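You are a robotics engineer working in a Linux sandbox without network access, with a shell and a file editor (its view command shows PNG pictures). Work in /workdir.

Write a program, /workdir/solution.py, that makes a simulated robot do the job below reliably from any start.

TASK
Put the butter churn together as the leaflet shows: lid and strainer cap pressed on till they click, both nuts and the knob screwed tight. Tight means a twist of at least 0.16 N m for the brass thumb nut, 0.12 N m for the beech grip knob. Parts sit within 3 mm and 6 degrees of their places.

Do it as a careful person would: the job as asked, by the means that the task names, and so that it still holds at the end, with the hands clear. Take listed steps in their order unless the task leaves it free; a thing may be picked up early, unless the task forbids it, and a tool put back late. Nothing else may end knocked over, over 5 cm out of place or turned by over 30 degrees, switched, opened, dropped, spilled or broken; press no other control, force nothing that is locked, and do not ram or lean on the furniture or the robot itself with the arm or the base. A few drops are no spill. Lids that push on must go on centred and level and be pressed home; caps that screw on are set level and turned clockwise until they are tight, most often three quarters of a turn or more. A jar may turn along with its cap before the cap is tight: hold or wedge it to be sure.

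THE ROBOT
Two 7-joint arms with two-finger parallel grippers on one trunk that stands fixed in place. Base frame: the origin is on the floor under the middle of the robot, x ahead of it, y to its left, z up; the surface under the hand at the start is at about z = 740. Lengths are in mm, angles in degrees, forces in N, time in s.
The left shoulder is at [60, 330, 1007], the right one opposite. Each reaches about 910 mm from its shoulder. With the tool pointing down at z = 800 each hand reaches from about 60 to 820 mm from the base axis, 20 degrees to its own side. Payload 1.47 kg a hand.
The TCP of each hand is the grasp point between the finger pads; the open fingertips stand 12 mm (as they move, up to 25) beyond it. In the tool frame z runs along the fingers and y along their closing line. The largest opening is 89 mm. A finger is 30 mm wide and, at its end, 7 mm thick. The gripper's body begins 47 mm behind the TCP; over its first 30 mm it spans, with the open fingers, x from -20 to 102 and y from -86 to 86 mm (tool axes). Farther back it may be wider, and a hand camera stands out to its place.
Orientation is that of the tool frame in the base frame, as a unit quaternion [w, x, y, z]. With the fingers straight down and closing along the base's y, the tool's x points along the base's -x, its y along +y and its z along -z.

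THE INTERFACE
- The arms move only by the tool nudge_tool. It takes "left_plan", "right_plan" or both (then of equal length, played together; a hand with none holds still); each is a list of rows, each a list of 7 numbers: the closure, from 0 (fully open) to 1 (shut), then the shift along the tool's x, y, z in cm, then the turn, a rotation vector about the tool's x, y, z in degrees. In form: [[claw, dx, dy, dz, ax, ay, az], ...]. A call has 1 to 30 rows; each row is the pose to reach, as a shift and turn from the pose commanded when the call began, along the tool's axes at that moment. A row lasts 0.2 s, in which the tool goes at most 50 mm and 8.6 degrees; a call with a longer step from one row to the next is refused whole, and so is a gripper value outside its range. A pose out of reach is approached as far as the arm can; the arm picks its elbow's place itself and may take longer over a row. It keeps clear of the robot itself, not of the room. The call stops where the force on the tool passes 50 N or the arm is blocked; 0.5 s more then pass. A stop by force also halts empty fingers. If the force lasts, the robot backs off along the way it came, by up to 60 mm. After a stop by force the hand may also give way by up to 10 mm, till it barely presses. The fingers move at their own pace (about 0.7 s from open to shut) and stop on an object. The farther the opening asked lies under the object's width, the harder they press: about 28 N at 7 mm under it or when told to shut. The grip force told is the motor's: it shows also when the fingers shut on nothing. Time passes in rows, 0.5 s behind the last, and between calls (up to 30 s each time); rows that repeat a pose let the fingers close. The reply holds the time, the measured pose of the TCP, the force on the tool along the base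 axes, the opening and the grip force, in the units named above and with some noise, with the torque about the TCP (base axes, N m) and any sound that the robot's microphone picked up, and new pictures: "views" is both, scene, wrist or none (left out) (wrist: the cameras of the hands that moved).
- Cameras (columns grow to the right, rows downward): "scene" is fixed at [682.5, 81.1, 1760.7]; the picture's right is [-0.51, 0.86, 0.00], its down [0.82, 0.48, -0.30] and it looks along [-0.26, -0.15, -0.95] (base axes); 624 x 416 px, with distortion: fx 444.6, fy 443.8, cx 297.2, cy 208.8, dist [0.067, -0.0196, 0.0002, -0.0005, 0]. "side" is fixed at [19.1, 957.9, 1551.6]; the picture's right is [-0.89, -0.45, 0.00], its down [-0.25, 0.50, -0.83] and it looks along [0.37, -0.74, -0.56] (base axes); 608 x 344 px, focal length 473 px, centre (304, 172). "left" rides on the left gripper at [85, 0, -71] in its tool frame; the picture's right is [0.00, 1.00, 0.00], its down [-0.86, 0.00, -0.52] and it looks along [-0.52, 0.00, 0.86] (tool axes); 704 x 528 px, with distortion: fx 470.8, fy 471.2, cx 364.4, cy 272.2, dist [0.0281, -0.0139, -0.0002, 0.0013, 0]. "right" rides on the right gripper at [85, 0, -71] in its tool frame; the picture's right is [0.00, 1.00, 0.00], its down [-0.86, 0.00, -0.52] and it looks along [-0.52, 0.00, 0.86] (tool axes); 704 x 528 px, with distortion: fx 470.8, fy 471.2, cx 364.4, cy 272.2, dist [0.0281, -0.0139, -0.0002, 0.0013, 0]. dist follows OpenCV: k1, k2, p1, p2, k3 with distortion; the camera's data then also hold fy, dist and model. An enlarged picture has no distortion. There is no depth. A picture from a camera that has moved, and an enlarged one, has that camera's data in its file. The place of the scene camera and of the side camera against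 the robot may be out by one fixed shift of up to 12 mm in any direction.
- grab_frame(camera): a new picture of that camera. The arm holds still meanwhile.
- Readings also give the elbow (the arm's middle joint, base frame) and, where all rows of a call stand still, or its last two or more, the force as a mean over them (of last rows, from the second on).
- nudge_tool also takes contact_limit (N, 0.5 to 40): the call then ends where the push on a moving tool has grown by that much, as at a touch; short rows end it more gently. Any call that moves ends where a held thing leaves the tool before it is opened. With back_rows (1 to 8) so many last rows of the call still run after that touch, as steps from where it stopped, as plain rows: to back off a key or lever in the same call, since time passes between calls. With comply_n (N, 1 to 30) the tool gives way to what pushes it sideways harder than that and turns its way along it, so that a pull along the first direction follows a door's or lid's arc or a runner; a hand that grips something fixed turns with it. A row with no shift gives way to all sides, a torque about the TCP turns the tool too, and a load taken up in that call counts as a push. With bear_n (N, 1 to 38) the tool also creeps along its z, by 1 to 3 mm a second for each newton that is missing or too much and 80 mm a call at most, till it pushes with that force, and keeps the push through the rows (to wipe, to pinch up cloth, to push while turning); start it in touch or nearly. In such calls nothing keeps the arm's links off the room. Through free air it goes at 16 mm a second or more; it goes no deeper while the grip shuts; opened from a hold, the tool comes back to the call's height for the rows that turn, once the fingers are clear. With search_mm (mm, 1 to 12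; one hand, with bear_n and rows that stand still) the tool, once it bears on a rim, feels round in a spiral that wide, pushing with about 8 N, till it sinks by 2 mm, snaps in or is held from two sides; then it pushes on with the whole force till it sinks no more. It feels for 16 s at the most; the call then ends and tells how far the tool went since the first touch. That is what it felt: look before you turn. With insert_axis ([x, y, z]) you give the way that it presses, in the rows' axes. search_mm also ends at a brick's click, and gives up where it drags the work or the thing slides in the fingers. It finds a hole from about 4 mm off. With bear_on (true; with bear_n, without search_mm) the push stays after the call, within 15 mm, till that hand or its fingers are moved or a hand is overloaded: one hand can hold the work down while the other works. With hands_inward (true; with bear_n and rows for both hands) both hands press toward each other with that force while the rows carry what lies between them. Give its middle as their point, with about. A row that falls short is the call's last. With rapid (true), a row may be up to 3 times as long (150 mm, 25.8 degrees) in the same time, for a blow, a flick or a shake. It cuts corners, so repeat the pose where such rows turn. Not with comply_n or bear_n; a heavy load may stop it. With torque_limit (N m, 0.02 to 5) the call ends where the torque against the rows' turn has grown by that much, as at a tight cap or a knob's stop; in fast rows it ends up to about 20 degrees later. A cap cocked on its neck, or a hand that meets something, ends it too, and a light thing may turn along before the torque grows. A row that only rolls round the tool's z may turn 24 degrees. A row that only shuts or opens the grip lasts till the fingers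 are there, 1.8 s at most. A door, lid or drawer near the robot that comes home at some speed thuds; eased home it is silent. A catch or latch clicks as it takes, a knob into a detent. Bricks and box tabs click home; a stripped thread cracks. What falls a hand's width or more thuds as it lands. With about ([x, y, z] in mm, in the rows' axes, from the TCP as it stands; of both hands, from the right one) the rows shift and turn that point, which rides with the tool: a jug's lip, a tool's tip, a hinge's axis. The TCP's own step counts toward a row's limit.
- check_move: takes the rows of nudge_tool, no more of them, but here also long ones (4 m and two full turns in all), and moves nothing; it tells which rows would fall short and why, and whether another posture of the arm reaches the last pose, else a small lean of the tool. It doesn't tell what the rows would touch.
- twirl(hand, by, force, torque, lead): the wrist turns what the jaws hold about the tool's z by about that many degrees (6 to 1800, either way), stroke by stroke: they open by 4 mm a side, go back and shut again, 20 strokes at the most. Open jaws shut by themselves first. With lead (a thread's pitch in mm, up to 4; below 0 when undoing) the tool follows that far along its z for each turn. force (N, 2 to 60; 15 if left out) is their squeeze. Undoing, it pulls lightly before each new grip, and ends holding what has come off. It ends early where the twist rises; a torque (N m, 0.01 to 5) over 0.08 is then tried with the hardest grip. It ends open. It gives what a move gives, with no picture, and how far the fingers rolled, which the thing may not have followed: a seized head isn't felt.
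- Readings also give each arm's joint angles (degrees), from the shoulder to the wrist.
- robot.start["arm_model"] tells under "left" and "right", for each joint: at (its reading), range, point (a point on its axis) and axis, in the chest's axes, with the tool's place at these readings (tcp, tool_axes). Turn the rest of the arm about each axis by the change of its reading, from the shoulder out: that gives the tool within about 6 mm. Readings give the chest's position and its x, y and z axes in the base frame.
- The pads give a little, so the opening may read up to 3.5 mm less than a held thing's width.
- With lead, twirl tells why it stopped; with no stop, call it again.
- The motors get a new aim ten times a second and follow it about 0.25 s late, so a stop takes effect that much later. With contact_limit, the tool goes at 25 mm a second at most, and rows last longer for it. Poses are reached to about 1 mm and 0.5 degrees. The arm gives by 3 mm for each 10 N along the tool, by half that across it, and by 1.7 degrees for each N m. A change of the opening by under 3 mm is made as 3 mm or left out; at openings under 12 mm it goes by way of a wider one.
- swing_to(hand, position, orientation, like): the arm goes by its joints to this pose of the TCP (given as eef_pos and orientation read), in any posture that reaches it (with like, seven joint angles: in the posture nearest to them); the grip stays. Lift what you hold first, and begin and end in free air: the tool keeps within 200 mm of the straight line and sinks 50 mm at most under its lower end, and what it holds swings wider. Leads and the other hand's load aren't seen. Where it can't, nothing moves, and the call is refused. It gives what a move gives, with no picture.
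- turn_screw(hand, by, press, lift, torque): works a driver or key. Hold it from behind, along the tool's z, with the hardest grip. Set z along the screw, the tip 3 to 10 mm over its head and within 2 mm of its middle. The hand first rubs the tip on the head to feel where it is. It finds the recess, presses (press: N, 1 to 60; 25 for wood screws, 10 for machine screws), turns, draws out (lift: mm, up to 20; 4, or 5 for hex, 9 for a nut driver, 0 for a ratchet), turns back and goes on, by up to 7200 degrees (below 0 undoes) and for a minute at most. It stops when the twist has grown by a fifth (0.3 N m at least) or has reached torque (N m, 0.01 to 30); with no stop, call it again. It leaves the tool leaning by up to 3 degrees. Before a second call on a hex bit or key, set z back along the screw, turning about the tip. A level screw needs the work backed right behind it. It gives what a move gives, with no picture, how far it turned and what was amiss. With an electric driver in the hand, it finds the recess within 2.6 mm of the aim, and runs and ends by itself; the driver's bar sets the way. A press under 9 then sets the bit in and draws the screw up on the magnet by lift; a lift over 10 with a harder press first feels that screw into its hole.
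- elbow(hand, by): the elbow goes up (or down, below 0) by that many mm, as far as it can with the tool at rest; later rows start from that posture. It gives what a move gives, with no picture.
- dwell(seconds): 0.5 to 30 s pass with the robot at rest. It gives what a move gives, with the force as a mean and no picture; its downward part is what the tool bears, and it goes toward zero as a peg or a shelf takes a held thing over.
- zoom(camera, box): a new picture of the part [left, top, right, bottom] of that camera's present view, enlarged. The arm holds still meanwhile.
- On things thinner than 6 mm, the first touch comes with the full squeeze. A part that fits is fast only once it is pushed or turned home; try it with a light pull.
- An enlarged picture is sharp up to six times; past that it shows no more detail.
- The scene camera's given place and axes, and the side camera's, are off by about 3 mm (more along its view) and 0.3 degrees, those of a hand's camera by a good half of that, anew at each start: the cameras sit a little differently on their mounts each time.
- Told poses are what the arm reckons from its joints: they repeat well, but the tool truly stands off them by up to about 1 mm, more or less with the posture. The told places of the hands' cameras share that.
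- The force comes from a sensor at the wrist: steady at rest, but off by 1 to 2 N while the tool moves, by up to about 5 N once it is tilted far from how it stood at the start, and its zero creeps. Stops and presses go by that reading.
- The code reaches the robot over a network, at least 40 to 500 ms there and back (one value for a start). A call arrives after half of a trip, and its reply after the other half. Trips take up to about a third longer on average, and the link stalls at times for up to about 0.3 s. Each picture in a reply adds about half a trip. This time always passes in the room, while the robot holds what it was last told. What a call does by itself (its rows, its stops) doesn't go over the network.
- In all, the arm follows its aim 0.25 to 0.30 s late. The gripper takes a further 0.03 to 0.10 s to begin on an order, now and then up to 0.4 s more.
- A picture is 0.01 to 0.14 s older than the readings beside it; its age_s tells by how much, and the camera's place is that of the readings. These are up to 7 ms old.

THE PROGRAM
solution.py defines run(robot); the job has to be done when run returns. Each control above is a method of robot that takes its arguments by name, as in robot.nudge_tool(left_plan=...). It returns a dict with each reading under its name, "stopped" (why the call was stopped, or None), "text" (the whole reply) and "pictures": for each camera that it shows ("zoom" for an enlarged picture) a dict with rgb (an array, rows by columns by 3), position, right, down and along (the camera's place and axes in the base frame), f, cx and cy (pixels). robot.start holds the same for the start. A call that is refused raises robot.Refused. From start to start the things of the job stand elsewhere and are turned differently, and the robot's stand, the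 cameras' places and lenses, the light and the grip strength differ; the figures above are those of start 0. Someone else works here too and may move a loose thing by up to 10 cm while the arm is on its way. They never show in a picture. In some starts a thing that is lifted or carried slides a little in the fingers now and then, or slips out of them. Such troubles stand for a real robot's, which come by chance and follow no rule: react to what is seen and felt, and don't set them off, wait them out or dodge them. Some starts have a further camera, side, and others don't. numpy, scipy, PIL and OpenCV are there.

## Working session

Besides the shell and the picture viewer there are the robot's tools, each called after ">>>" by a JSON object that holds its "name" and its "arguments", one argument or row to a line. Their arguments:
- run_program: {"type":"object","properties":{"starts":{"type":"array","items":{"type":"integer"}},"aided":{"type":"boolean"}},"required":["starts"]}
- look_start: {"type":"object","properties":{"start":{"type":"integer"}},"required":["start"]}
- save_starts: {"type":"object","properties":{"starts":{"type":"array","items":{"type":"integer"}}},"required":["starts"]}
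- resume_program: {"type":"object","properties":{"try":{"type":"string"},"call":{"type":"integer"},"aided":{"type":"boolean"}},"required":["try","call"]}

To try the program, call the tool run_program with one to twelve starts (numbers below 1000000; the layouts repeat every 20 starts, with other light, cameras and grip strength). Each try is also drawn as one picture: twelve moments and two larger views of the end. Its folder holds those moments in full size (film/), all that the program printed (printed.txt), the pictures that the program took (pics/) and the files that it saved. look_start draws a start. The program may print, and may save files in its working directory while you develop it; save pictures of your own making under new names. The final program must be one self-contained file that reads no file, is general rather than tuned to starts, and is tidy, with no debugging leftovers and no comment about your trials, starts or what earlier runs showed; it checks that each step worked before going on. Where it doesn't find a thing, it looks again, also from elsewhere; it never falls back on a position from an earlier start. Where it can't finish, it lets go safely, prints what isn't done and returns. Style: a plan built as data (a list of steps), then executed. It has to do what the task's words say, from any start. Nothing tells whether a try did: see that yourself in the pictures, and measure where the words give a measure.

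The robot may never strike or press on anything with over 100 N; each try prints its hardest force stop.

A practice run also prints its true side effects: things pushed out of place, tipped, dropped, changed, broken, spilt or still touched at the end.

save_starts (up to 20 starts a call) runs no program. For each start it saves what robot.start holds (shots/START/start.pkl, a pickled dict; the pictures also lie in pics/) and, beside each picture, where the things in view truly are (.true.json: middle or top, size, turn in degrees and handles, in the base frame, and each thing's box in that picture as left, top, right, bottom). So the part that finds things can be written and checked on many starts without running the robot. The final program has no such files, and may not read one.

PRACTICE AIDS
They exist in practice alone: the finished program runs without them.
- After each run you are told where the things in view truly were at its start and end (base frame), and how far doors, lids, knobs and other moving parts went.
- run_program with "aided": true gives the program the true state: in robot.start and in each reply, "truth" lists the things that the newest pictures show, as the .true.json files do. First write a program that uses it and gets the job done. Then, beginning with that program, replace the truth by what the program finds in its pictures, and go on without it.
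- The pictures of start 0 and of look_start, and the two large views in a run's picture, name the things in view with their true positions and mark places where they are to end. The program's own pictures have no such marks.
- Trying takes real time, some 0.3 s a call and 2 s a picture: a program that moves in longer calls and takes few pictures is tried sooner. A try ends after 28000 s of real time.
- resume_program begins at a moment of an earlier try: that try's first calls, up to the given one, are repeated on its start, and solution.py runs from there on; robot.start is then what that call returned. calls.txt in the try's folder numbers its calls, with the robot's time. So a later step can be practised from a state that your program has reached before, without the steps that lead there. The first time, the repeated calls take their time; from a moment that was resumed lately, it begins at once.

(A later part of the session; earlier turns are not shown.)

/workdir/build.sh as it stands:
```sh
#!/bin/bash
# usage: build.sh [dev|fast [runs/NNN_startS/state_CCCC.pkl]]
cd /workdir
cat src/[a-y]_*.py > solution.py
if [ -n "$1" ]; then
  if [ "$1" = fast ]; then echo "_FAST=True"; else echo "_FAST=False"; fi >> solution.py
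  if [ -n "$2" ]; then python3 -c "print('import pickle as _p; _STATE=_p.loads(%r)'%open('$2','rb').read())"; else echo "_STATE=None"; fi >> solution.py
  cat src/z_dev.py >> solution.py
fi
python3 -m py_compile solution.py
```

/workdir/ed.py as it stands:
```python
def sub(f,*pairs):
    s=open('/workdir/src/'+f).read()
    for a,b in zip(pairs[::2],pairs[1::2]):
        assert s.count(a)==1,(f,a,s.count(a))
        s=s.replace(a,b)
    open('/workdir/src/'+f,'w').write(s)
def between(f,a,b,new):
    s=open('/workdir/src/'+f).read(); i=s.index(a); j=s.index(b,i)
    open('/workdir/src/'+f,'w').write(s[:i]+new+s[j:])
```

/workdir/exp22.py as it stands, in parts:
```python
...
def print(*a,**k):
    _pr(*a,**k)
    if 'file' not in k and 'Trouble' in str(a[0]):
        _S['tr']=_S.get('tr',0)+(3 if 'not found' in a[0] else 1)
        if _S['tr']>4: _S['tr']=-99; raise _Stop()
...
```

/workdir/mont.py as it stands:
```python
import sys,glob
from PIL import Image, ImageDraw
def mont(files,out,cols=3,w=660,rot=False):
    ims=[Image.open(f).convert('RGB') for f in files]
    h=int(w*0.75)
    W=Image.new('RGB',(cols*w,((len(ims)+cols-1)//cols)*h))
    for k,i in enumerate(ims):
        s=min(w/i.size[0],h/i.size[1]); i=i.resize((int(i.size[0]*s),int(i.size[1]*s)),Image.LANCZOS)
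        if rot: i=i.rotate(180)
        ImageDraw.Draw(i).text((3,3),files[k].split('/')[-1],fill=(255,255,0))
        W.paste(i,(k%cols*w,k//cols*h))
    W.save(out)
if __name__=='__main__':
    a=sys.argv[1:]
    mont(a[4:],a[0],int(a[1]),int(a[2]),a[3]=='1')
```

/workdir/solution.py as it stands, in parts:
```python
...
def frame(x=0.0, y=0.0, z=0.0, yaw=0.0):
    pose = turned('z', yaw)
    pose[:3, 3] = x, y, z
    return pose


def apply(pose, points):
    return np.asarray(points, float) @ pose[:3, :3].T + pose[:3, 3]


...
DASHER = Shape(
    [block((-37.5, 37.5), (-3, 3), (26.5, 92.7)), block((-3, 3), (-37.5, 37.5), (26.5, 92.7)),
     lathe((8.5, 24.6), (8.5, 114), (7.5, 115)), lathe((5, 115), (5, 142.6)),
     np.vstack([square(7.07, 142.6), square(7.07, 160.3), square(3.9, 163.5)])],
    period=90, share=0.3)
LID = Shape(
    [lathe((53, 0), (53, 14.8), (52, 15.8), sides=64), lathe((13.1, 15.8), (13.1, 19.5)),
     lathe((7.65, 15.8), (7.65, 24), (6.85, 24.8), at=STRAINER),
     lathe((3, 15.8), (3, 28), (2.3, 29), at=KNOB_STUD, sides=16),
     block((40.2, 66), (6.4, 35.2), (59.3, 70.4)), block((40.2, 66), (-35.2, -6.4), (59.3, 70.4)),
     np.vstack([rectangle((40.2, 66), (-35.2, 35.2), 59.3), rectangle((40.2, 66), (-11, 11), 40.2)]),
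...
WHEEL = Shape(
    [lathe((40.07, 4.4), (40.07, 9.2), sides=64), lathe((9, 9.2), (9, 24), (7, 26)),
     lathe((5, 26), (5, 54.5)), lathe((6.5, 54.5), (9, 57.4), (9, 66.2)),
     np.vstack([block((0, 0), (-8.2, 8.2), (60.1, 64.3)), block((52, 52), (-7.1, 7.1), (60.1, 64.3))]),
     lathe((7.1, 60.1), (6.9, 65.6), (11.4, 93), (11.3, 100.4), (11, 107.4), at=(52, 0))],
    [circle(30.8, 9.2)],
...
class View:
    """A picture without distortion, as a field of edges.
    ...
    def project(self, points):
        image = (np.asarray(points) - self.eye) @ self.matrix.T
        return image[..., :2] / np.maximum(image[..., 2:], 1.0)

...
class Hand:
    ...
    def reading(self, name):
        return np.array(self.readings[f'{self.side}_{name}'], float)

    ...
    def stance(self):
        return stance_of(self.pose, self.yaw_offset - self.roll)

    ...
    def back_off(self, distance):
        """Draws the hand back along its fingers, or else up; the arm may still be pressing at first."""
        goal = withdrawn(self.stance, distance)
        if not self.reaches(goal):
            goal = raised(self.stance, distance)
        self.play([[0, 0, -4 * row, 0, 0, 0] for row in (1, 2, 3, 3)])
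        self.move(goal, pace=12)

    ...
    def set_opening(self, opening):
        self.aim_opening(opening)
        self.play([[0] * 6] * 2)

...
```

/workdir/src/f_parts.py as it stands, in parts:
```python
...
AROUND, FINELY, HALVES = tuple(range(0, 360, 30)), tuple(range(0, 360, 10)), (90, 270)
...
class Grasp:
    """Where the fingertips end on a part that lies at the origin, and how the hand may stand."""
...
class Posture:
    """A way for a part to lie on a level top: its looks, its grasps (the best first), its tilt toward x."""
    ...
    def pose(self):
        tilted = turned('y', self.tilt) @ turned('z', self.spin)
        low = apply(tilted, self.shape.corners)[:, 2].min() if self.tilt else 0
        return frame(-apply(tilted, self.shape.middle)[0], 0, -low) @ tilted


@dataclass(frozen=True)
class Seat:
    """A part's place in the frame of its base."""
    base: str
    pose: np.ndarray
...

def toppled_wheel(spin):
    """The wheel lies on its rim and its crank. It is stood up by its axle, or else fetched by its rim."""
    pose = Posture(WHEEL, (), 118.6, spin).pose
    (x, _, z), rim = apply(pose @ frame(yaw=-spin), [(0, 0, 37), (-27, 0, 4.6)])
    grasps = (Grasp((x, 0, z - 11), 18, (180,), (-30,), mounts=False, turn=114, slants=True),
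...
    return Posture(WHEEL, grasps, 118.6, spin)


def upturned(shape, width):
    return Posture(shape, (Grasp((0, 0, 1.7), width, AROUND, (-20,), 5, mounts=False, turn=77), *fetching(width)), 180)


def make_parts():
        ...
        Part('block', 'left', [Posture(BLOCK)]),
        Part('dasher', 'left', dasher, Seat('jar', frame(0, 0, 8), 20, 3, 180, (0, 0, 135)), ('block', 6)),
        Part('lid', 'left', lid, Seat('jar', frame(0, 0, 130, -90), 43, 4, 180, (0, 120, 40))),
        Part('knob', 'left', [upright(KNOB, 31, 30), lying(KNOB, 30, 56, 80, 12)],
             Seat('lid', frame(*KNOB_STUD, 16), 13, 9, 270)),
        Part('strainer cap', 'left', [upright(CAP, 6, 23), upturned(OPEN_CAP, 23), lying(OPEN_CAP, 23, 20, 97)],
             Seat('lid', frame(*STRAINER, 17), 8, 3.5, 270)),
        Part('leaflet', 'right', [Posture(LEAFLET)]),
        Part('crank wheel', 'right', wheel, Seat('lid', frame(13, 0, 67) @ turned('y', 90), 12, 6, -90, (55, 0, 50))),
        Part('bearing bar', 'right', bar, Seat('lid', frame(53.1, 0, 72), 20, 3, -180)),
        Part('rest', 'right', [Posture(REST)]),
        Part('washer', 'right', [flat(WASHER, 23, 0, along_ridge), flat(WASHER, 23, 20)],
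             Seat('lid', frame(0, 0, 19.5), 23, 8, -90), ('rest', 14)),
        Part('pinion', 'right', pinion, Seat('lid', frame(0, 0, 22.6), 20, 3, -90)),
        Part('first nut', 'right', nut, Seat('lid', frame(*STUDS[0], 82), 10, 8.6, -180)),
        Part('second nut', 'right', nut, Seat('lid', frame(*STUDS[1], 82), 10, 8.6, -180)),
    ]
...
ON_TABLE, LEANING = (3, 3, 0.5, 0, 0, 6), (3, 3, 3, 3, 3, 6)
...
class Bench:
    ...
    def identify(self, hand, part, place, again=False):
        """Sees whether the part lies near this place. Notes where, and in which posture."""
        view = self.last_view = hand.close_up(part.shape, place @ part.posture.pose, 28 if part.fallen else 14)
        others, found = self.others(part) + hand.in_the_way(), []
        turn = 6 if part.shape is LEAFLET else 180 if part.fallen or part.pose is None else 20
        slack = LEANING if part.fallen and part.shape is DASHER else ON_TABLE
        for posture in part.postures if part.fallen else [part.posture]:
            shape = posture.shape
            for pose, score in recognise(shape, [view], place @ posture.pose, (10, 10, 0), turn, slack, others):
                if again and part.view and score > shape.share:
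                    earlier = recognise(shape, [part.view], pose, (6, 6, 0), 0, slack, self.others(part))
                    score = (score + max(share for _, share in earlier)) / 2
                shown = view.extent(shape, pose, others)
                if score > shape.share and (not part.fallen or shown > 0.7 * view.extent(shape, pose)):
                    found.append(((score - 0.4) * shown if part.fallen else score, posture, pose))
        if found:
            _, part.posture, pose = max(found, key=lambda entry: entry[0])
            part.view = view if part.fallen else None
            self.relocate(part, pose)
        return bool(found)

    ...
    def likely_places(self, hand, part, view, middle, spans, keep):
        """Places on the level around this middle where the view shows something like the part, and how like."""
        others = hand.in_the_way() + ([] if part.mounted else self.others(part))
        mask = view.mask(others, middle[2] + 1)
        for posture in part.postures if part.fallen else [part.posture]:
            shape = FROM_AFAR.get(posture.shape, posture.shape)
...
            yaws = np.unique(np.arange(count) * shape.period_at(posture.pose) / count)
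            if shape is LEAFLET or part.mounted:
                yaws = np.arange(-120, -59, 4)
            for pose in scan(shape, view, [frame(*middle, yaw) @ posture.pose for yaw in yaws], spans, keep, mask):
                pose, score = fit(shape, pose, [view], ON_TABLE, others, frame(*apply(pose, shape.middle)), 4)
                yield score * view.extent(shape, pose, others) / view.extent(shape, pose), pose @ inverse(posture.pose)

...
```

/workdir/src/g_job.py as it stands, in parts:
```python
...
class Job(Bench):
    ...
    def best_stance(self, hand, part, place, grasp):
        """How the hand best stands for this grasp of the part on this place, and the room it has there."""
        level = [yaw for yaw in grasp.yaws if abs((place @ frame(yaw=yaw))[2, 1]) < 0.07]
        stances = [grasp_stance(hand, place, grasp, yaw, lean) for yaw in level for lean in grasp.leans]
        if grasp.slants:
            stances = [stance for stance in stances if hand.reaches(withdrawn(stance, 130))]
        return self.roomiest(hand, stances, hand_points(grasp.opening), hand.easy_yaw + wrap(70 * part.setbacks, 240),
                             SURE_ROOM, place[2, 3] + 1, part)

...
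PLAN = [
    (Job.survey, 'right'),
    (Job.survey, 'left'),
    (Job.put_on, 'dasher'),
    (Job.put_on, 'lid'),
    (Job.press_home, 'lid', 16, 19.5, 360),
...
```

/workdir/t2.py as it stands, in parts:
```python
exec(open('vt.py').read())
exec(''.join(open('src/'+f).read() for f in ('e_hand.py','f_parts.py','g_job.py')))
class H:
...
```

```bash
cd /workdir; R=$(ls runs | tail -1); ./lg $R 300 | grep -E "choose (crank)|PRINT|free_spot|SLIP|GIVEUP|took crank|thud|touch|lower_onto|found crank" | sed 's/ 0\. \]/]/g; s/ 0\.\]/]/g; s/\(found [a-z]* wheel\) [0-9. ]*/\1 /; s/PRINT Trouble: //; s/crank wheel/W/; s/ F \[.*w / w /; s/ J .*//' | cut -c1-140 | head -24
```

```text
 205 374 choose W tilt 118.6 [-inf, 18.0] [773.8 -253. 823.8 -249.1 25. ]
 208 380 found W [792.9 -256.4 779.5 -83.4 118.6] TRUE [747.6 -272.6 679. -83. 119. ]
 208 380 choose W tilt 118.6 [-inf, 18.0] [773.2 -252.5 823.7 -249.2 25. ]
 211 388 took W w 12.7 drawn [0. 0.]
 213 392 free_spot (([632.1, -428.5, 828.4, -270. , 25. ]), 118.6, ([600., -440., 740., -180.,]))
 216 405 right ['contact_limit'] touch[] [632.2 -428.6 832.3 -270.1 24.8] w 8.8
 223 420 choose W tilt 118.6 [18.0] [604.1 -440. 772.6 0. -30. ]
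 227 430 found W [651.8 -439.4 779.7 -106.6 118.6] TRUE [603.2 -436.9 679. -106. 119. ]
 227 430 choose W tilt 118.6 [18.0] [606.8 -437.5 772.7 -2.3 -30. ]
 230 440 took W w 17.6 drawn [0. 0.]
 232 445 free_spot (([591.8, -454.2, 782.9, -120. , 84. ]), 0, ([600. , -440. , 740. , 177.9,]))
 236 458 right ['contact_limit'] touch[] [592.3 -455.5 785.9 -119.9 83.9] w 17.6
 242 472 right [] ['heard: thud'] [389.8 -340.2 1084.9 -159.9 -0. ] w 27.2
 243 474 choose W tilt 0 [18.0] [571.5 -439. 821.1 -182.1]
 259 489 found W [426.4 -323.5 740.2 170.9] TRUE [427.4 -322.8 740. 171.]
 262 489 choose W tilt 0 [18.0] [398.2 -319.1 821.3 -189.1]
 265 517 found W [426.7 -323.4 740.1 170.9] TRUE [427.4 -322.8 740. 171.]
 265 517 choose W tilt 0 [18.0] [398.5 -318.9 821.2 -189.1]
 269 528 took W w 15.5 drawn [0. 0.]
 278 551 right ['contact_limit'] touch[] [478.4 -90.1 907.9 -89.4 90.2] w 15.5
 279 551 lower_onto ('W', True, 'off', ([0.1, 0.2, -0.8]), ([478.4, -89.7, 908.2, -89.4, 90.2]), ([-0.4, -0.2, -0.5]))
 292 576 PRINT The churn is put together.
```

```bash
cd /workdir; ./build.sh; cat >> solution.py <<'EOF'

def run(robot):
    r=robot.grab_frame(camera='scene'); h=Hand(robot,'right',dict(r)); h.closure=1.0
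    def shot(tag):
        for cam in ('scene','side'):
            try: p=robot.grab_frame(camera=cam)['pictures'][cam]
            except robot.Refused: continue
            u=View(p).project(np.array([400,-300,790.])); 
            box=[int(u[0]-60),int(u[1]-40),int(u[0]+60),int(u[1]+40)]
            try: cv2.imwrite(f'x_{tag}_{cam}.png',robot.zoom(camera=cam,box=box)['pictures']['zoom']['rgb'][...,::-1])
            except robot.Refused as e: print(e)
        cv2.imwrite(f'x_{tag}_hand.png',robot.grab_frame(camera='right')['pictures']['right']['rgb'][...,::-1])
        print(tag,h.stance.round(1),h.opening,h.reading('ft_force'))
    shot('a')
    h.set_opening(h.opening+9); shot('b')
    h.back_off(30); shot('c')
    h.back_off(60); shot('d')
EOF
```

```text
(no output)
```

>>> {"name": "resume_program", "arguments": {
  "try": "054_start15",
  "call": 30,
  "aided": true
}}

```text
start 15: the program crashed; ended at 51 s after 1 calls; force stops 0; side effects: none; picture: runs/056_start15/film.png
truly, at the start (base frame, mm): glass churn jar middle [483.0, 38.0, 811.0], turned -60.0 degrees; beech dasher middle [380.0, 205.0, 828.0], turned -46.0 degrees; brass washer middle [513.0, -335.0, 755.0], turned -72.0 degrees; brass pinion middle [468.0, -94.0, 748.0], turned -85.0 degrees; crank wheel middle [565.0, -119.0, 795.0], turned -82.0 degrees; red bearing bar middle [374.0, -104.0, 749.0], turned -27.0 degrees; red churn lid middle [615.0, 227.0, 786.0], turned -103.0 degrees; brass thumb nut middle [646.0, -205.0, 748.0], turned -100.0 degrees; brass thumb nut middle [563.0, -263.0, 748.0], turned -87.0 degrees; white strainer cap middle [419.0, 294.0, 748.0], turned -125.0 degrees; beech grip knob middle [497.0, 219.0, 768.0], turned -117.0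 degrees; dasher block middle [380.0, 205.0, 753.0], turned -66.0 degrees; washer rest middle [513.0, -335.0, 747.0], turned -72.0 degrees
truly, at the end (base frame, mm): glass churn jar middle [483.0, 38.0, 811.0], turned -60.0 degrees; beech dasher middle [380.0, 205.0, 828.0], turned -46.0 degrees; brass washer middle [513.0, -335.0, 755.0], turned -72.0 degrees; brass pinion middle [468.0, -94.0, 748.0], turned -85.0 degrees; crank wheel middle [565.0, -119.0, 795.0], turned -82.0 degrees; red bearing bar middle [374.0, -104.0, 749.0], turned -27.0 degrees; red churn lid middle [615.0, 227.0, 786.0], turned -103.0 degrees; brass thumb nut middle [646.0, -205.0, 748.0], turned -100.0 degrees; brass thumb nut middle [563.0, -263.0, 748.0], turned -87.0 degrees; white strainer cap middle [419.0, 294.0, 748.0], turned -125.0 degrees; beech grip knob middle [497.0, 219.0, 768.0], turned -117.0 degrees; washer rest middle [513.0, -335.0, 747.0], turned -72.0 degrees; dasher block middle [380.0, 205.0, 753.0], turned -66.0 degrees
Traceback (most recent call last):
  File "solution.py", line 1581, in run
    r=robot.grab_frame(camera='scene'); h=Hand(robot,'right',dict(r)); h.closure=1.0
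                                          ~~~~^^^^^^^^^^^^^^^^^^^^^^^
  File "solution.py", line 494, in __init__
    self.aim_opening(self.opening)
                     ^^^^^^^^^^^^
  File "solution.py", line 509, in opening
    return float(self.reading('gripper_width'))
                 ~~~~~~~~~~~~^^^^^^^^^^^^^^^^^
  File "solution.py", line 505, in reading
    return np.array(self.readings[f'{self.side}_{name}'], float)
                    ~~~~~~~~~~~~~^^^^^^^^^^^^^^^^^^^^^^^
KeyError: 'right_gripper_width'
```

```bash
cd /workdir; head -3 runs/054_start15/calls.txt; sed -n 28,33p runs/054_start15/calls.txt; ls runs | tail -2
```

```text
1 1.2 s nudge_tool
2 6.4 s nudge_tool
3 7.5 s nudge_tool
28 50.0 s nudge_tool
29 51.2 s nudge_tool
30 51.3 s grab_frame
31 52.6 s nudge_tool
32 52.6 s grab_frame
33 53.2 s zoom
055_start9
056_start15
```

```bash
cd /workdir; sed -i "s/r=robot.grab_frame(camera='scene'); h=Hand(robot,'right',dict(r))/h=Hand(robot,'right',dict(robot.start))/" solution.py; sed -n 192,198p runs/054_start15/calls.txt
```

```text
192 297.8 s nudge_tool
193 302.3 s nudge_tool
194 304.6 s nudge_tool
195 307.9 s nudge_tool
196 309.0 s nudge_tool
197 310.4 s nudge_tool
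198 312.6 s nudge_tool
```

>>> {"name": "resume_program", "arguments": {
  "try": "054_start15",
  "call": 195,
  "aided": true
}}

```text
start 15: the program ran to its end; ended at 318 s after 25 calls; force stops 0; side effects: ch wheel is still touched; picture: runs/057_start15/film.png
truly, at the start (base frame, mm): glass churn jar middle [483.0, 38.0, 811.0], turned -60.0 degrees; beech dasher middle [380.0, 205.0, 828.0], turned -46.0 degrees; brass washer middle [513.0, -335.0, 755.0], turned -72.0 degrees; brass pinion middle [468.0, -94.0, 748.0], turned -85.0 degrees; crank wheel middle [565.0, -119.0, 795.0], turned -82.0 degrees; red bearing bar middle [374.0, -104.0, 749.0], turned -27.0 degrees; red churn lid middle [615.0, 227.0, 786.0], turned -103.0 degrees; brass thumb nut middle [646.0, -205.0, 748.0], turned -100.0 degrees; brass thumb nut middle [563.0, -263.0, 748.0], turned -87.0 degrees; white strainer cap middle [419.0, 294.0, 748.0], turned -125.0 degrees; beech grip knob middle [497.0, 219.0, 768.0], turned -117.0 degrees; dasher block middle [380.0, 205.0, 753.0], turned -66.0 degrees; washer rest middle [513.0, -335.0, 747.0], turned -72.0 degrees
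truly, at the end (base frame, mm): glass churn jar middle [483.0, 38.0, 811.0], turned -60.0 degrees; beech dasher middle [483.0, 38.0, 830.0], turned 0.0 degrees; brass washer middle [489.0, -352.0, 749.0], turned -154.0 degrees; brass pinion middle [468.0, -94.0, 748.0], turned -85.0 degrees; crank wheel middle [416.0, -376.0, 806.0], turned -24.0 degrees; red bearing bar middle [374.0, -104.0, 749.0], turned -27.0 degrees; red churn lid middle [483.0, 33.0, 917.0], turned -90.0 degrees; brass thumb nut middle [646.0, -205.0, 748.0], turned -100.0 degrees; brass thumb nut middle [546.0, -300.0, 748.0], turned -175.0 degrees; white strainer cap middle [419.0, 294.0, 748.0], turned -125.0 degrees; beech grip knob middle [497.0, 219.0, 768.0], turned -117.0 degrees; washer rest middle [511.0, -338.0, 747.0], turned -72.0 degrees; dasher block middle [380.0, 205.0, 753.0], turned -66.0 degrees
a [ 400.8 -296.9  785.6  -89.7   83.7] 17.5 [-0.9  1.  -4.2]
b [ 401.  -296.9  785.6  -89.6   83.8] 27.1 [-0.7  1.  -3.2]
c [ 401.1 -327.2  788.7  -89.6   83.8] 27.1 [-0.7  0.9 -3.7]
d [ 400.4 -386.9  795.2  -89.6   83.8] 27.1 [-0.7  1.2 -4.1]
```

```bash
cd /workdir; R=runs/$(ls runs | tail -1); ls $R/x_*; python3 mont.py /tmp/m.png 4 400 0 $R/x_*_scene.png $(ls $R/x_*_side.png 2>/dev/null) $R/x_*_hand.png
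```

```text
runs/057_start15/x_a_hand.png
runs/057_start15/x_a_scene.png
runs/057_start15/x_a_side.png
runs/057_start15/x_b_hand.png
runs/057_start15/x_b_scene.png
runs/057_start15/x_b_side.png
runs/057_start15/x_c_hand.png
runs/057_start15/x_c_scene.png
runs/057_start15/x_c_side.png
runs/057_start15/x_d_hand.png
runs/057_start15/x_d_scene.png
runs/057_start15/x_d_side.png
```

View /tmp/m.png

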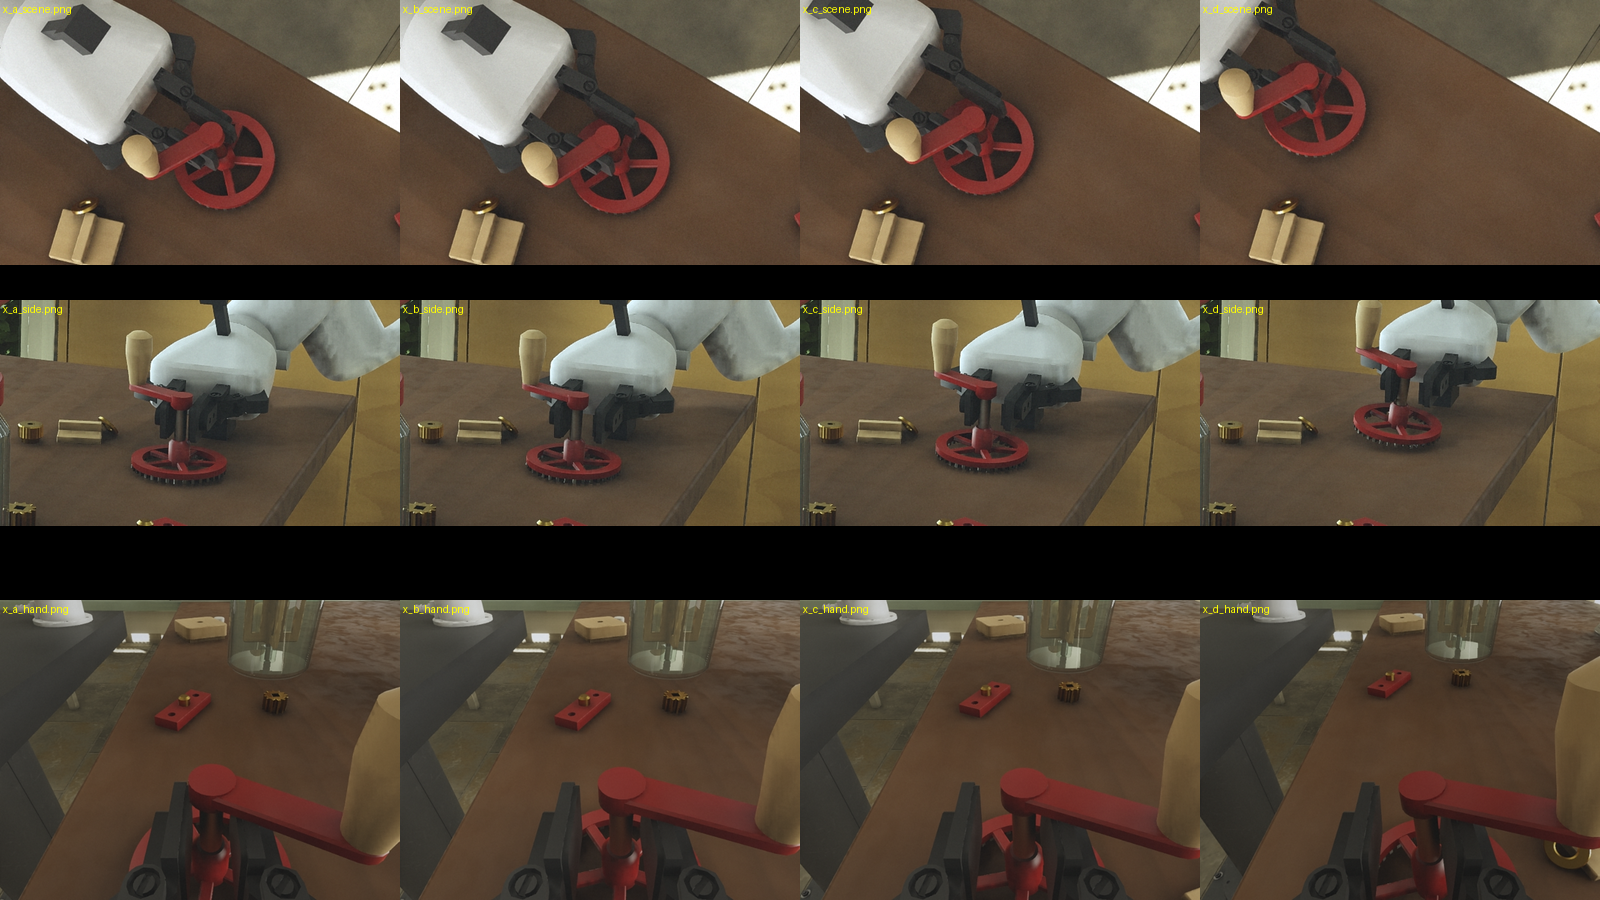

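```bash
cd /workdir; python3 - <<'EOF'
from ed import *
between('f_parts.py','def toppled_wheel','def upturned','''def toppled_wheel(spin):
    """The wheel lies on its rim and its crank. It is stood up by its hub, or else fetched by its rim."""
    pose = Posture(WHEEL, (), 118.6, spin).pose
    hub, rim = apply(pose @ frame(yaw=-spin), [(11, 0, 32), (-27, 0, 4.6)])
    grasps = (Grasp(tuple(hub), 18, (180,), (-30,), mounts=False, turn=110, slants=True),
              Grasp(tuple(rim), 18, HALVES, mounts=False))
    return Posture(WHEEL, grasps, 118.6, spin)


''')
sub('f_parts.py','''        slack = LEANING if part.fallen and part.shape is DASHER else ON_TABLE
        for posture in part.postures if part.fallen else [part.posture]:
            shape = posture.shape
''','''        for posture in part.postures if part.fallen else [part.posture]:
            shape = posture.shape
            slack = LEANING if posture.sprawls or part.fallen and shape is DASHER else ON_TABLE
''','''            count = 36 if posture.tilt and shape in (DASHER, LID, WHEEL) else 12
''','''            count = 36 if posture.sprawls else 12
''','''        return frame(-apply(tilted, self.shape.middle)[0], 0, -low) @ tilted
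''','''        return frame(-apply(tilted, self.shape.middle)[0], 0, -low) @ tilted

    @property
    def sprawls(self):
        """Whether this is a large part that has toppled, and may well rest on something."""
        return self.tilt > 0 and self.shape in (DASHER, LID, WHEEL)
''')
sub('g_job.py','''        level = [yaw for yaw in grasp.yaws if abs((place @ frame(yaw=yaw))[2, 1]) < 0.07]
''','''        level = [yaw for yaw in grasp.yaws if abs((place @ frame(yaw=yaw))[2, 1]) < (0.07 if grasp.mounts else 0.25)]
''')
EOF
./build.sh fast runs/053_start15/state_0165.pkl; cat >> solution.py <<'EOF'
del PLAN[1:]
_co=Job.come_clear; _NT=[0]
def _cc(self):
    _NT[0]+=1
    if _NT[0]==3: raise SystemExit
    _co(self)
Job.come_clear=_cc
EOF
```

```text
(no output)
```

>>> {"name": "resume_program", "arguments": {
  "try": "053_start15",
  "call": 165,
  "aided": true
}}

```text
start 15: the program ran to its end; ended at 374 s after 67 calls; force stops 0; side effects: none; picture: runs/058_start15/film.png
truly, at the start (base frame, mm): glass churn jar middle [483.0, 38.0, 811.0], turned -60.0 degrees; beech dasher middle [380.0, 205.0, 828.0], turned -46.0 degrees; brass washer middle [513.0, -335.0, 755.0], turned -72.0 degrees; brass pinion middle [468.0, -94.0, 748.0], turned -85.0 degrees; crank wheel middle [565.0, -119.0, 795.0], turned -82.0 degrees; red bearing bar middle [374.0, -104.0, 749.0], turned -27.0 degrees; red churn lid middle [615.0, 227.0, 786.0], turned -103.0 degrees; brass thumb nut middle [646.0, -205.0, 748.0], turned -100.0 degrees; brass thumb nut middle [563.0, -263.0, 748.0], turned -87.0 degrees; white strainer cap middle [419.0, 294.0, 748.0], turned -125.0 degrees; beech grip knob middle [497.0, 219.0, 768.0], turned -117.0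 degrees; dasher block middle [380.0, 205.0, 753.0], turned -66.0 degrees; washer rest middle [513.0, -335.0, 747.0], turned -72.0 degrees
truly, at the end (base frame, mm): glass churn jar middle [483.0, 38.0, 811.0], turned -60.0 degrees; beech dasher middle [483.0, 38.0, 830.0], turned 0.0 degrees; brass washer middle [489.0, -352.0, 749.0], turned -154.0 degrees; brass pinion middle [468.0, -94.0, 748.0], turned -85.0 degrees; crank wheel middle [483.0, -30.0, 925.0], turned 0.0 degrees; red bearing bar middle [374.0, -104.0, 749.0], turned -27.0 degrees; red churn lid middle [483.0, 33.0, 917.0], turned -90.0 degrees; brass thumb nut middle [646.0, -205.0, 748.0], turned -100.0 degrees; brass thumb nut middle [546.0, -300.0, 748.0], turned -175.0 degrees; white strainer cap middle [419.0, 294.0, 748.0], turned -125.0 degrees; beech grip knob middle [497.0, 219.0, 768.0], turned -117.0 degrees; dasher block middle [380.0, 205.0, 753.0], turned -66.0 degrees; washer rest middle [511.0, -338.0, 747.0], turned -72.0 degrees
The churn is put together.
```

```bash
cd /workdir; R=$(ls runs | tail -1); ./lg $R 300 | grep -E "choose (crank)|PRINT|free_spot|SLIP|GIVEUP|took crank|thud|touch|lower_onto|found crank" | sed 's/ 0\. \]/]/g; s/ 0\.\]/]/g; s/\(found [a-z]* wheel\) [0-9. ]*/\1 /; s/PRINT Trouble: //; s/crank wheel/W/; s/ F \[.*w / w /; s/ J .*//' | cut -c1-140 | head -24
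```

```text
 166 243 choose W tilt 118.6 [1.5, 18.0] [467.4 -304.6 826. -87.4 -0. ]
 169 249 found W [450.7 -305. 779.7 -73.2 118.6] TRUE [499.6 -301. 679. -73. 119. ]
 169 249 choose W tilt 118.6 [1.8, 18.0] [467.6 -304.4 826.2 -87.5 0.2]
 172 256 took W w 13.9 drawn [0. 0.]
 174 260 free_spot (([412.5, -276.5, 826.1, -60. , 0.2]), 118.6, ([440. , -260. , 740. , 30.1,]))
 177 268 right ['contact_limit'] touch[] [412.5 -277. 835.3 -60.1 0.1] w 9.2
 184 280 choose W tilt 118.6 [18.0] [428.1 -266.9 776.3 -149.9 -30. ]
 187 284 found W [396. -282. 779.4 -47.9 118.2] TRUE [439.3 -257.5 679. -48. 119. ]
 187 284 choose W tilt 118.6 [18.0] [427.3 -265.6 776.3 -152. -29.6]
 190 293 took W w 17.5 drawn [0. 0.]
 192 297 free_spot (([400. , -297.4, 775.6, -90. , 80.4]), 0, ([400. , -280. , 740. , -28.1,]))
 195 307 right ['contact_limit'] touch[] [399.7 -298.8 780.5 -89.8 80.2] w 17.5
 202 321 choose W tilt 0 [18.0] [425.1 -293.4 821.1 -28.1]
 205 327 found W [401.8 -285.8 740. -26.6] TRUE [401.7 -286. 740. -26.]
 205 327 choose W tilt 0 [18.0] [427.3 -298.5 821.1 -26.6]
 209 336 took W w 15.5 drawn [0. 0.]
 218 354 right ['contact_limit'] touch[] [483.1 -54.5 908.2 -90.2 90.3] w 15.5
 219 354 lower_onto ('W', True, 'off', ([0.5, -0.5, 0.2]), ([482.8, -54.4, 908.2, -90.2, 90.3]), ([-1.1, 1.1, -1.7]))
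 232 374 PRINT The churn is put together.
```

```bash
cd /workdir; rm -rf src_v5; cp -r src src_v5; ./build.sh dev
```

```text
(no output)
```

>>> {"name": "run_program", "arguments": {
  "starts": [207,208,209,210,211,212]
}}

```text
start 207: the program ran to its end; ended at 982 s after 552 calls; force stops 0; side effects: none; picture: runs/059_start207/film.png
truly, at the start (base frame, mm): glass churn jar middle [512.0, 25.0, 811.0], turned -62.0 degrees; beech dasher middle [427.0, 218.0, 828.0], turned -54.0 degrees; brass washer middle [614.0, -311.0, 755.0], turned -110.0 degrees; brass pinion middle [416.0, -173.0, 748.0], turned -51.0 degrees; crank wheel middle [603.0, -167.0, 795.0], turned -74.0 degrees; red bearing bar middle [440.0, -288.0, 749.0], turned 33.0 degrees; red churn lid middle [614.0, 217.0, 786.0], turned -83.0 degrees; brass thumb nut middle [482.0, -203.0, 748.0], turned -114.0 degrees; brass thumb nut middle [553.0, -309.0, 748.0], turned -104.0 degrees; white strainer cap middle [422.0, 350.0, 748.0], turned -108.0 degrees; beech grip knob middle [588.0, 381.0, 768.0], turned -116.0 degrees; dasher block middle [427.0, 218.0, 753.0], turned -74.0 degrees
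truly, at the end (base frame, mm): glass churn jar middle [514.0, 24.0, 811.0], turned -63.0 degrees; beech dasher middle [514.0, 24.0, 830.0], turned -1.0 degrees; brass washer middle [514.0, 24.0, 892.0], turned -17.0 degrees; brass pinion middle [514.0, 24.0, 901.0], turned -1.0 degrees; crank wheel middle [511.0, -44.0, 925.0], turned 177.0 degrees; red bearing bar middle [512.0, -29.0, 951.0], turned 87.0 degrees; red churn lid middle [514.0, 19.0, 917.0], turned -93.0 degrees; brass thumb nut middle [536.0, -30.0, 960.0], turned -153.0 degrees; brass thumb nut middle [488.0, -28.0, 960.0], turned -83.0 degrees; white strainer cap middle [480.0, 40.0, 895.0], turned 40.0 degrees; beech grip knob middle [528.0, 57.0, 914.0], turned 0.0 degrees; dasher block middle [426.0, 218.0, 753.0], turned -74.0 degrees; washer rest middle [614.0, -311.0, 747.0], turned -110.0 degrees
Trouble: swing_to was refused: it found no way there; nothing moved.
The churn is put together.

start 208: the program ran to its end; ended at 1531 s after 727 calls; force stops 0; side effects: none; picture: runs/059_start208/film.png
truly, at the start (base frame, mm): glass churn jar middle [477.0, 34.0, 811.0], turned -81.0 degrees; beech dasher middle [430.0, 229.0, 828.0], turned -98.0 degrees; brass washer middle [639.0, -344.0, 755.0], turned -65.0 degrees; brass pinion middle [435.0, -122.0, 748.0], turned -71.0 degrees; crank wheel middle [610.0, -169.0, 795.0], turned -59.0 degrees; red bearing bar middle [514.0, -129.0, 749.0], turned -10.0 degrees; red churn lid middle [596.0, 190.0, 786.0], turned -80.0 degrees; brass thumb nut middle [508.0, -265.0, 748.0], turned -73.0 degrees; brass thumb nut middle [483.0, -354.0, 748.0], turned -121.0 degrees; white strainer cap middle [534.0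, 296.0, 748.0], turned -78.0 degrees; beech grip knob middle [585.0, 322.0, 768.0], turned -99.0 degrees; dasher block middle [430.0, 229.0, 753.0], turned -118.0 degrees; washer rest middle [639.0, -344.0, 747.0], turned -65.0 degrees
truly, at the end (base frame, mm): glass churn jar middle [479.0, 33.0, 811.0], turned -81.0 degrees; beech dasher middle [478.0, 33.0, 830.0], turned -86.0 degrees; brass washer middle [478.0, 33.0, 892.0], turned 2.0 degrees; brass pinion middle [479.0, 33.0, 901.0], turned 0.0 degrees; crank wheel middle [481.0, -34.0, 925.0], turned 4.0 degrees; red bearing bar middle [480.0, -20.0, 951.0], turned 92.0 degrees; red churn lid middle [479.0, 28.0, 917.0], turned -88.0 degrees; brass thumb nut middle [456.0, -21.0, 960.0], turned -107.0 degrees; brass thumb nut middle [504.0, -19.0, 960.0], turned 131.0 degrees; white strainer cap middle [443.0, 46.0, 895.0], turned 13.0 degrees; beech grip knob middle [489.0, 68.0, 914.0], turned 17.0 degrees; dasher block middle [430.0, 229.0, 753.0], turned -118.0 degrees; washer rest middle [639.0, -344.0, 747.0], turned -65.0 degrees
Trouble: the dasher does not go onto its seat.
Trouble: the crank wheel slipped out of the fingers.
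Trouble: the second nut slipped out of the fingers.
Trouble: the knob is not found.
The churn is put together.

start 209: the program ran to its end; ended at 1243 s after 621 calls; force stops 0; side effects: none; picture: runs/059_start209/film.png
truly, at the start (base frame, mm): glass churn jar middle [478.0, 3.0, 811.0], turned -90.0 degrees; beech dasher middle [388.0, 175.0, 828.0], turned -88.0 degrees; brass washer middle [647.0, -302.0, 755.0], turned -82.0 degrees; brass pinion middle [344.0, -104.0, 748.0], turned -108.0 degrees; crank wheel middle [621.0, -122.0, 795.0], turned -80.0 degrees; red bearing bar middle [507.0, -143.0, 749.0], turned 17.0 degrees; red churn lid middle [609.0, 221.0, 786.0], turned -91.0 degrees; brass thumb nut middle [406.0, -190.0, 748.0], turned -108.0 degrees; brass thumb nut middle [536.0, -264.0, 748.0], turned -71.0 degrees; white strainer cap middle [507.0, 246.0, 748.0], turned -96.0 degrees; beech grip knob middle [586.0, 319.0, 768.0], turned -103.0 degrees; dasher block middle [388.0, 175.0, 753.0], turned -108.0 degrees; washer rest middle [647.0, -302.0, 747.0], turned -82.0 degrees
truly, at the end (base frame, mm): glass churn jar middle [478.0, 4.0, 811.0], turned -90.0 degrees; beech dasher middle [478.0, 4.0, 830.0], turned -92.0 degrees; brass washer middle [477.0, 4.0, 892.0], turned -15.0 degrees; brass pinion middle [478.0, 3.0, 901.0], turned 87.0 degrees; crank wheel middle [477.0, -64.0, 925.0], turned 180.0 degrees; red bearing bar middle [477.0, -49.0, 951.0], turned 90.0 degrees; red churn lid middle [478.0, -1.0, 917.0], turned -90.0 degrees; brass thumb nut middle [501.0, -49.0, 960.0], turned -113.0 degrees; brass thumb nut middle [453.0, -49.0, 960.0], turned -111.0 degrees; white strainer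 cap middle [443.0, 18.0, 895.0], turned 41.0 degrees; beech grip knob middle [490.0, 38.0, 914.0], turned 23.0 degrees; dasher block middle [388.0, 175.0, 753.0], turned -108.0 degrees; washer rest middle [647.0, -302.0, 747.0], turned -82.0 degrees
The churn is put together.

start 210: the program ran to its end; ended at 1063 s after 619 calls; force stops 0; side effects: none; picture: runs/059_start210/film.png
truly, at the start (base frame, mm): glass churn jar middle [490.0, 26.0, 811.0], turned -88.0 degrees; beech dasher middle [376.0, 220.0, 828.0], turned -61.0 degrees; brass washer middle [622.0, -249.0, 755.0], turned -102.0 degrees; brass pinion middle [474.0, -122.0, 748.0], turned -88.0 degrees; crank wheel middle [604.0, -132.0, 795.0], turned -73.0 degrees; red bearing bar middle [384.0, -198.0, 749.0], turned -11.0 degrees; red churn lid middle [629.0, 220.0, 786.0], turned -83.0 degrees; brass thumb nut middle [510.0, -251.0, 748.0], turned -101.0 degrees; brass thumb nut middle [442.0, -341.0, 748.0], turned -75.0 degrees; white strainer cap middle [588.0, 326.0, 748.0], turned -93.0 degrees; beech grip knob middle [515.0, 301.0, 768.0], turned -82.0 degrees; dasher block middle [376.0, 220.0, 753.0], turned -81.0 degrees
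truly, at the end (base frame, mm): glass churn jar middle [491.0, 27.0, 811.0], turned -91.0 degrees; beech dasher middle [491.0, 27.0, 830.0], turned -2.0 degrees; brass washer middle [491.0, 27.0, 892.0], turned 13.0 degrees; brass pinion middle [490.0, 27.0, 901.0], turned 88.0 degrees; crank wheel middle [489.0, -40.0, 925.0], turned 44.0 degrees; red bearing bar middle [489.0, -25.0, 951.0], turned -91.0 degrees; red churn lid middle [490.0, 22.0, 917.0], turned -91.0 degrees; brass thumb nut middle [466.0, -25.0, 960.0], turned -139.0 degrees; brass thumb nut middle [513.0, -26.0, 960.0], turned -115.0 degrees; white strainer cap middle [456.0, 42.0, 895.0], turned -101.0 degrees; beech grip knob middle [503.0, 61.0, 914.0], turned 47.0 degrees; dasher block middle [376.0, 219.0, 753.0], turned -81.0 degrees; washer rest middle [622.0, -249.0, 747.0], turned -102.0 degrees
Trouble: the strainer cap is not between the fingers.
The churn is put together.

start 211: the program ran to its end; ended at 1071 s after 583 calls; force stops 0; side effects: none; picture: runs/059_start211/film.png
truly, at the start (base frame, mm): glass churn jar middle [530.0, 54.0, 811.0], turned -110.0 degrees; beech dasher middle [447.0, 209.0, 828.0], turned -95.0 degrees; brass washer middle [559.0, -300.0, 755.0], turned -105.0 degrees; brass pinion middle [471.0, -61.0, 748.0], turned -67.0 degrees; crank wheel middle [655.0, -114.0, 795.0], turned -99.0 degrees; red bearing bar middle [359.0, -128.0, 749.0], turned 15.0 degrees; red churn lid middle [613.0, 224.0, 786.0], turned -93.0 degrees; brass thumb nut middle [594.0, -240.0, 748.0], turned -98.0 degrees; brass thumb nut middle [435.0, -245.0, 748.0], turned -100.0 degrees; white strainer cap middle [437.0, 300.0, 748.0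], turned -89.0 degrees; beech grip knob middle [653.0, 364.0, 768.0], turned -81.0 degrees; washer rest middle [559.0, -300.0, 747.0], turned -105.0 degrees; dasher block middle [447.0, 209.0, 753.0], turned -115.0 degrees
truly, at the end (base frame, mm): glass churn jar middle [531.0, 54.0, 811.0], turned -111.0 degrees; beech dasher middle [531.0, 54.0, 830.0], turned -90.0 degrees; brass washer middle [531.0, 55.0, 892.0], turned -13.0 degrees; brass pinion middle [531.0, 55.0, 901.0], turned 180.0 degrees; crank wheel middle [533.0, -13.0, 925.0], turned -179.0 degrees; red bearing bar middle [532.0, 2.0, 951.0], turned -88.0 degrees; red churn lid middle [531.0, 49.0, 917.0], turned -88.0 degrees; brass thumb nut middle [508.0, 0.0, 960.0], turned -162.0 degrees; brass thumb nut middle [556.0, 2.0, 960.0], turned -138.0 degrees; white strainer cap middle [495.0, 67.0, 895.0], turned -45.0 degrees; beech grip knob middle [542.0, 88.0, 914.0], turned 48.0 degrees; dasher block middle [447.0, 209.0, 753.0], turned -115.0 degrees; washer rest middle [559.0, -300.0, 747.0], turned -105.0 degrees
Trouble: the strainer cap is not between the fingers.
The churn is put together.

start 212: the program ran to its end; ended at 1047 s after 545 calls; force stops 0; side effects: none; picture: runs/059_start212/film.png
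truly, at the start (base frame, mm): glass churn jar middle [492.0, -12.0, 811.0], turned -68.0 degrees; beech dasher middle [385.0, 160.0, 828.0], turned -38.0 degrees; brass washer middle [578.0, -342.0, 755.0], turned -51.0 degrees; brass pinion middle [476.0, -150.0, 748.0], turned -81.0 degrees; crank wheel middle [610.0, -186.0, 795.0], turned -82.0 degrees; red bearing bar middle [355.0, -228.0, 749.0], turned -5.0 degrees; red churn lid middle [620.0, 263.0, 786.0], turned -92.0 degrees; brass thumb nut middle [406.0, -248.0, 748.0], turned -56.0 degrees; brass thumb nut middle [498.0, -334.0, 748.0], turned -112.0 degrees; white strainer cap middle [525.0, 320.0, 748.0], turned -69.0 degrees; beech grip knob middle [424.0, 273.0, 768.0], turned -94.0 degrees; dasher block middle [385.0, 160.0, 753.0], turned -58.0 degrees; washer rest middle [578.0, -342.0, 747.0], turned -51.0 degrees
truly, at the end (base frame, mm): glass churn jar middle [492.0, -12.0, 811.0], turned -69.0 degrees; beech dasher middle [492.0, -12.0, 830.0], turned -2.0 degrees; brass washer middle [492.0, -12.0, 892.0], turned 13.0 degrees; brass pinion middle [492.0, -11.0, 901.0], turned 88.0 degrees; crank wheel middle [491.0, -79.0, 925.0], turned -1.0 degrees; red bearing bar middle [492.0, -64.0, 951.0], turned -91.0 degrees; red churn lid middle [492.0, -17.0, 917.0], turned -91.0 degrees; brass thumb nut middle [516.0, -65.0, 960.0], turned -97.0 degrees; brass thumb nut middle [468.0, -64.0, 960.0], turned -144.0 degrees; white strainer cap middle [457.0, 3.0, 895.0], turned 75.0 degrees; beech grip knob middle [505.0, 22.0, 914.0], turned 30.0 degrees; dasher block middle [385.0, 160.0, 753.0], turned -58.0 degrees; washer rest middle [578.0, -342.0, 747.0], turned -51.0 degrees
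The churn is put together.
```

```bash
cd /workdir; for s in 207 208 209 210 211 212; do echo -n "$s: "; ./lg 059_start$s 300 | grep -E "tighten" | sed "s/.*tighten (\([-0-9.]*\), 'F', \([0-9.]*\).*/\1(\2)/" | tr '\n' ' '; echo -n " snaps "; grep -c snap runs/059_start$s/log.txt; done; echo; ./lg 059_start207 260 | grep -B5 -A2 "PRINT Trouble" | cut -c1-230; for s in 210 211; do ./lg 059_start$s 260 | grep -B3 "PRINT Trouble" | cut -c1-150;  ./lg 059_start$s 260 | grep -A12 "PRINT Trouble" | grep "found strainer" | cut -c1-150; done
```

```text
207: 0.23(27.7) 0.24(28.1) 0.2(28.0)  snaps 2
208: 0.25(27.8) 0.24(27.9) 0.19(28.3)  snaps 2
209: 0.23(23.8) 0.25(23.9) 0.18(23.4)  snaps 2
210: 0.24(24.4) 0.22(25.4) 0.2(24.9)  snaps 2
211: 0.24(27.6) 0.22(28.1) 0.2(28.1)  snaps 2
212: 0.24(28.4) 0.24(28.1) 0.18(27.8)  snaps 2

 227 359 grip first nut 1.00 d [0.1 0.1 0. ] [0.1 0.1 -0. ] at [-0.7 -0. 25.8] w 22.4 F 27.8 [489.2 -29.1 957.7 29. 0.6] 
 227 359 miss ('first nut', ([-1.1, 0.3, 3.2]))
 227 359 lower_onto ('first nut', True, 'off', ([-1.1, 0.3, 3.2]), ([490. , -28.9, 987.5, -180.8, -0.5]), ([-0.4, 0.2, 0.8]))
 231 364 sight lid 0.87 [514.1 24. 871.1 -90.8 0. ] 
 232 364 sight first nut 0.86 [489.3 -28.9 957.8 29.1 0.4] 
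 236 371 PRINT Trouble: swing_to was refused: it found no way there; nothing moved.
 239 378 right swing_to ['hand', 'position', 'orientation', 'like'] [] [391.1 -339.9 1085.1 -160.1 0.2] F [0.1 0.1 0.4] w 31.6 J [37. -34. -28. 124. -15. 87. -6.]
 244 385 found lid 0.65 [512.7 24.8 871.2 -90.2 0. ] 
 460 785 sight strainer cap 0.98 [588.8 326.8 741. 2.4 0. ] 
 460 785 choose strainer cap tilt 0 [18.0] [588.8 326.8 772. 152.4 0. ]
 463 789 MISS strainer cap 0.51 [589. 326.7 741.3 2.5 0. ] 
 463 789 PRINT Trouble: the strainer cap is not between the fingers.
 477 802 found strainer cap 0.97 [552.5 259.1 740.5 1.6 0. ] 
 413 763 sight strainer cap 0.98 [436.4 299.4 740.6 0.6 0. ] 
 413 763 choose strainer cap tilt 0 [18.0] [436.4 299.4 771.5 90.6 0. ]
 416 767 MISS strainer cap 0.51 [436.4 299.4 740.6 0.6 0. ] 
 416 767 PRINT Trouble: the strainer cap is not between the fingers.
 430 782 found strainer cap 0.96 [456.9 354.7 740.6 -0.5 0. ] 
```

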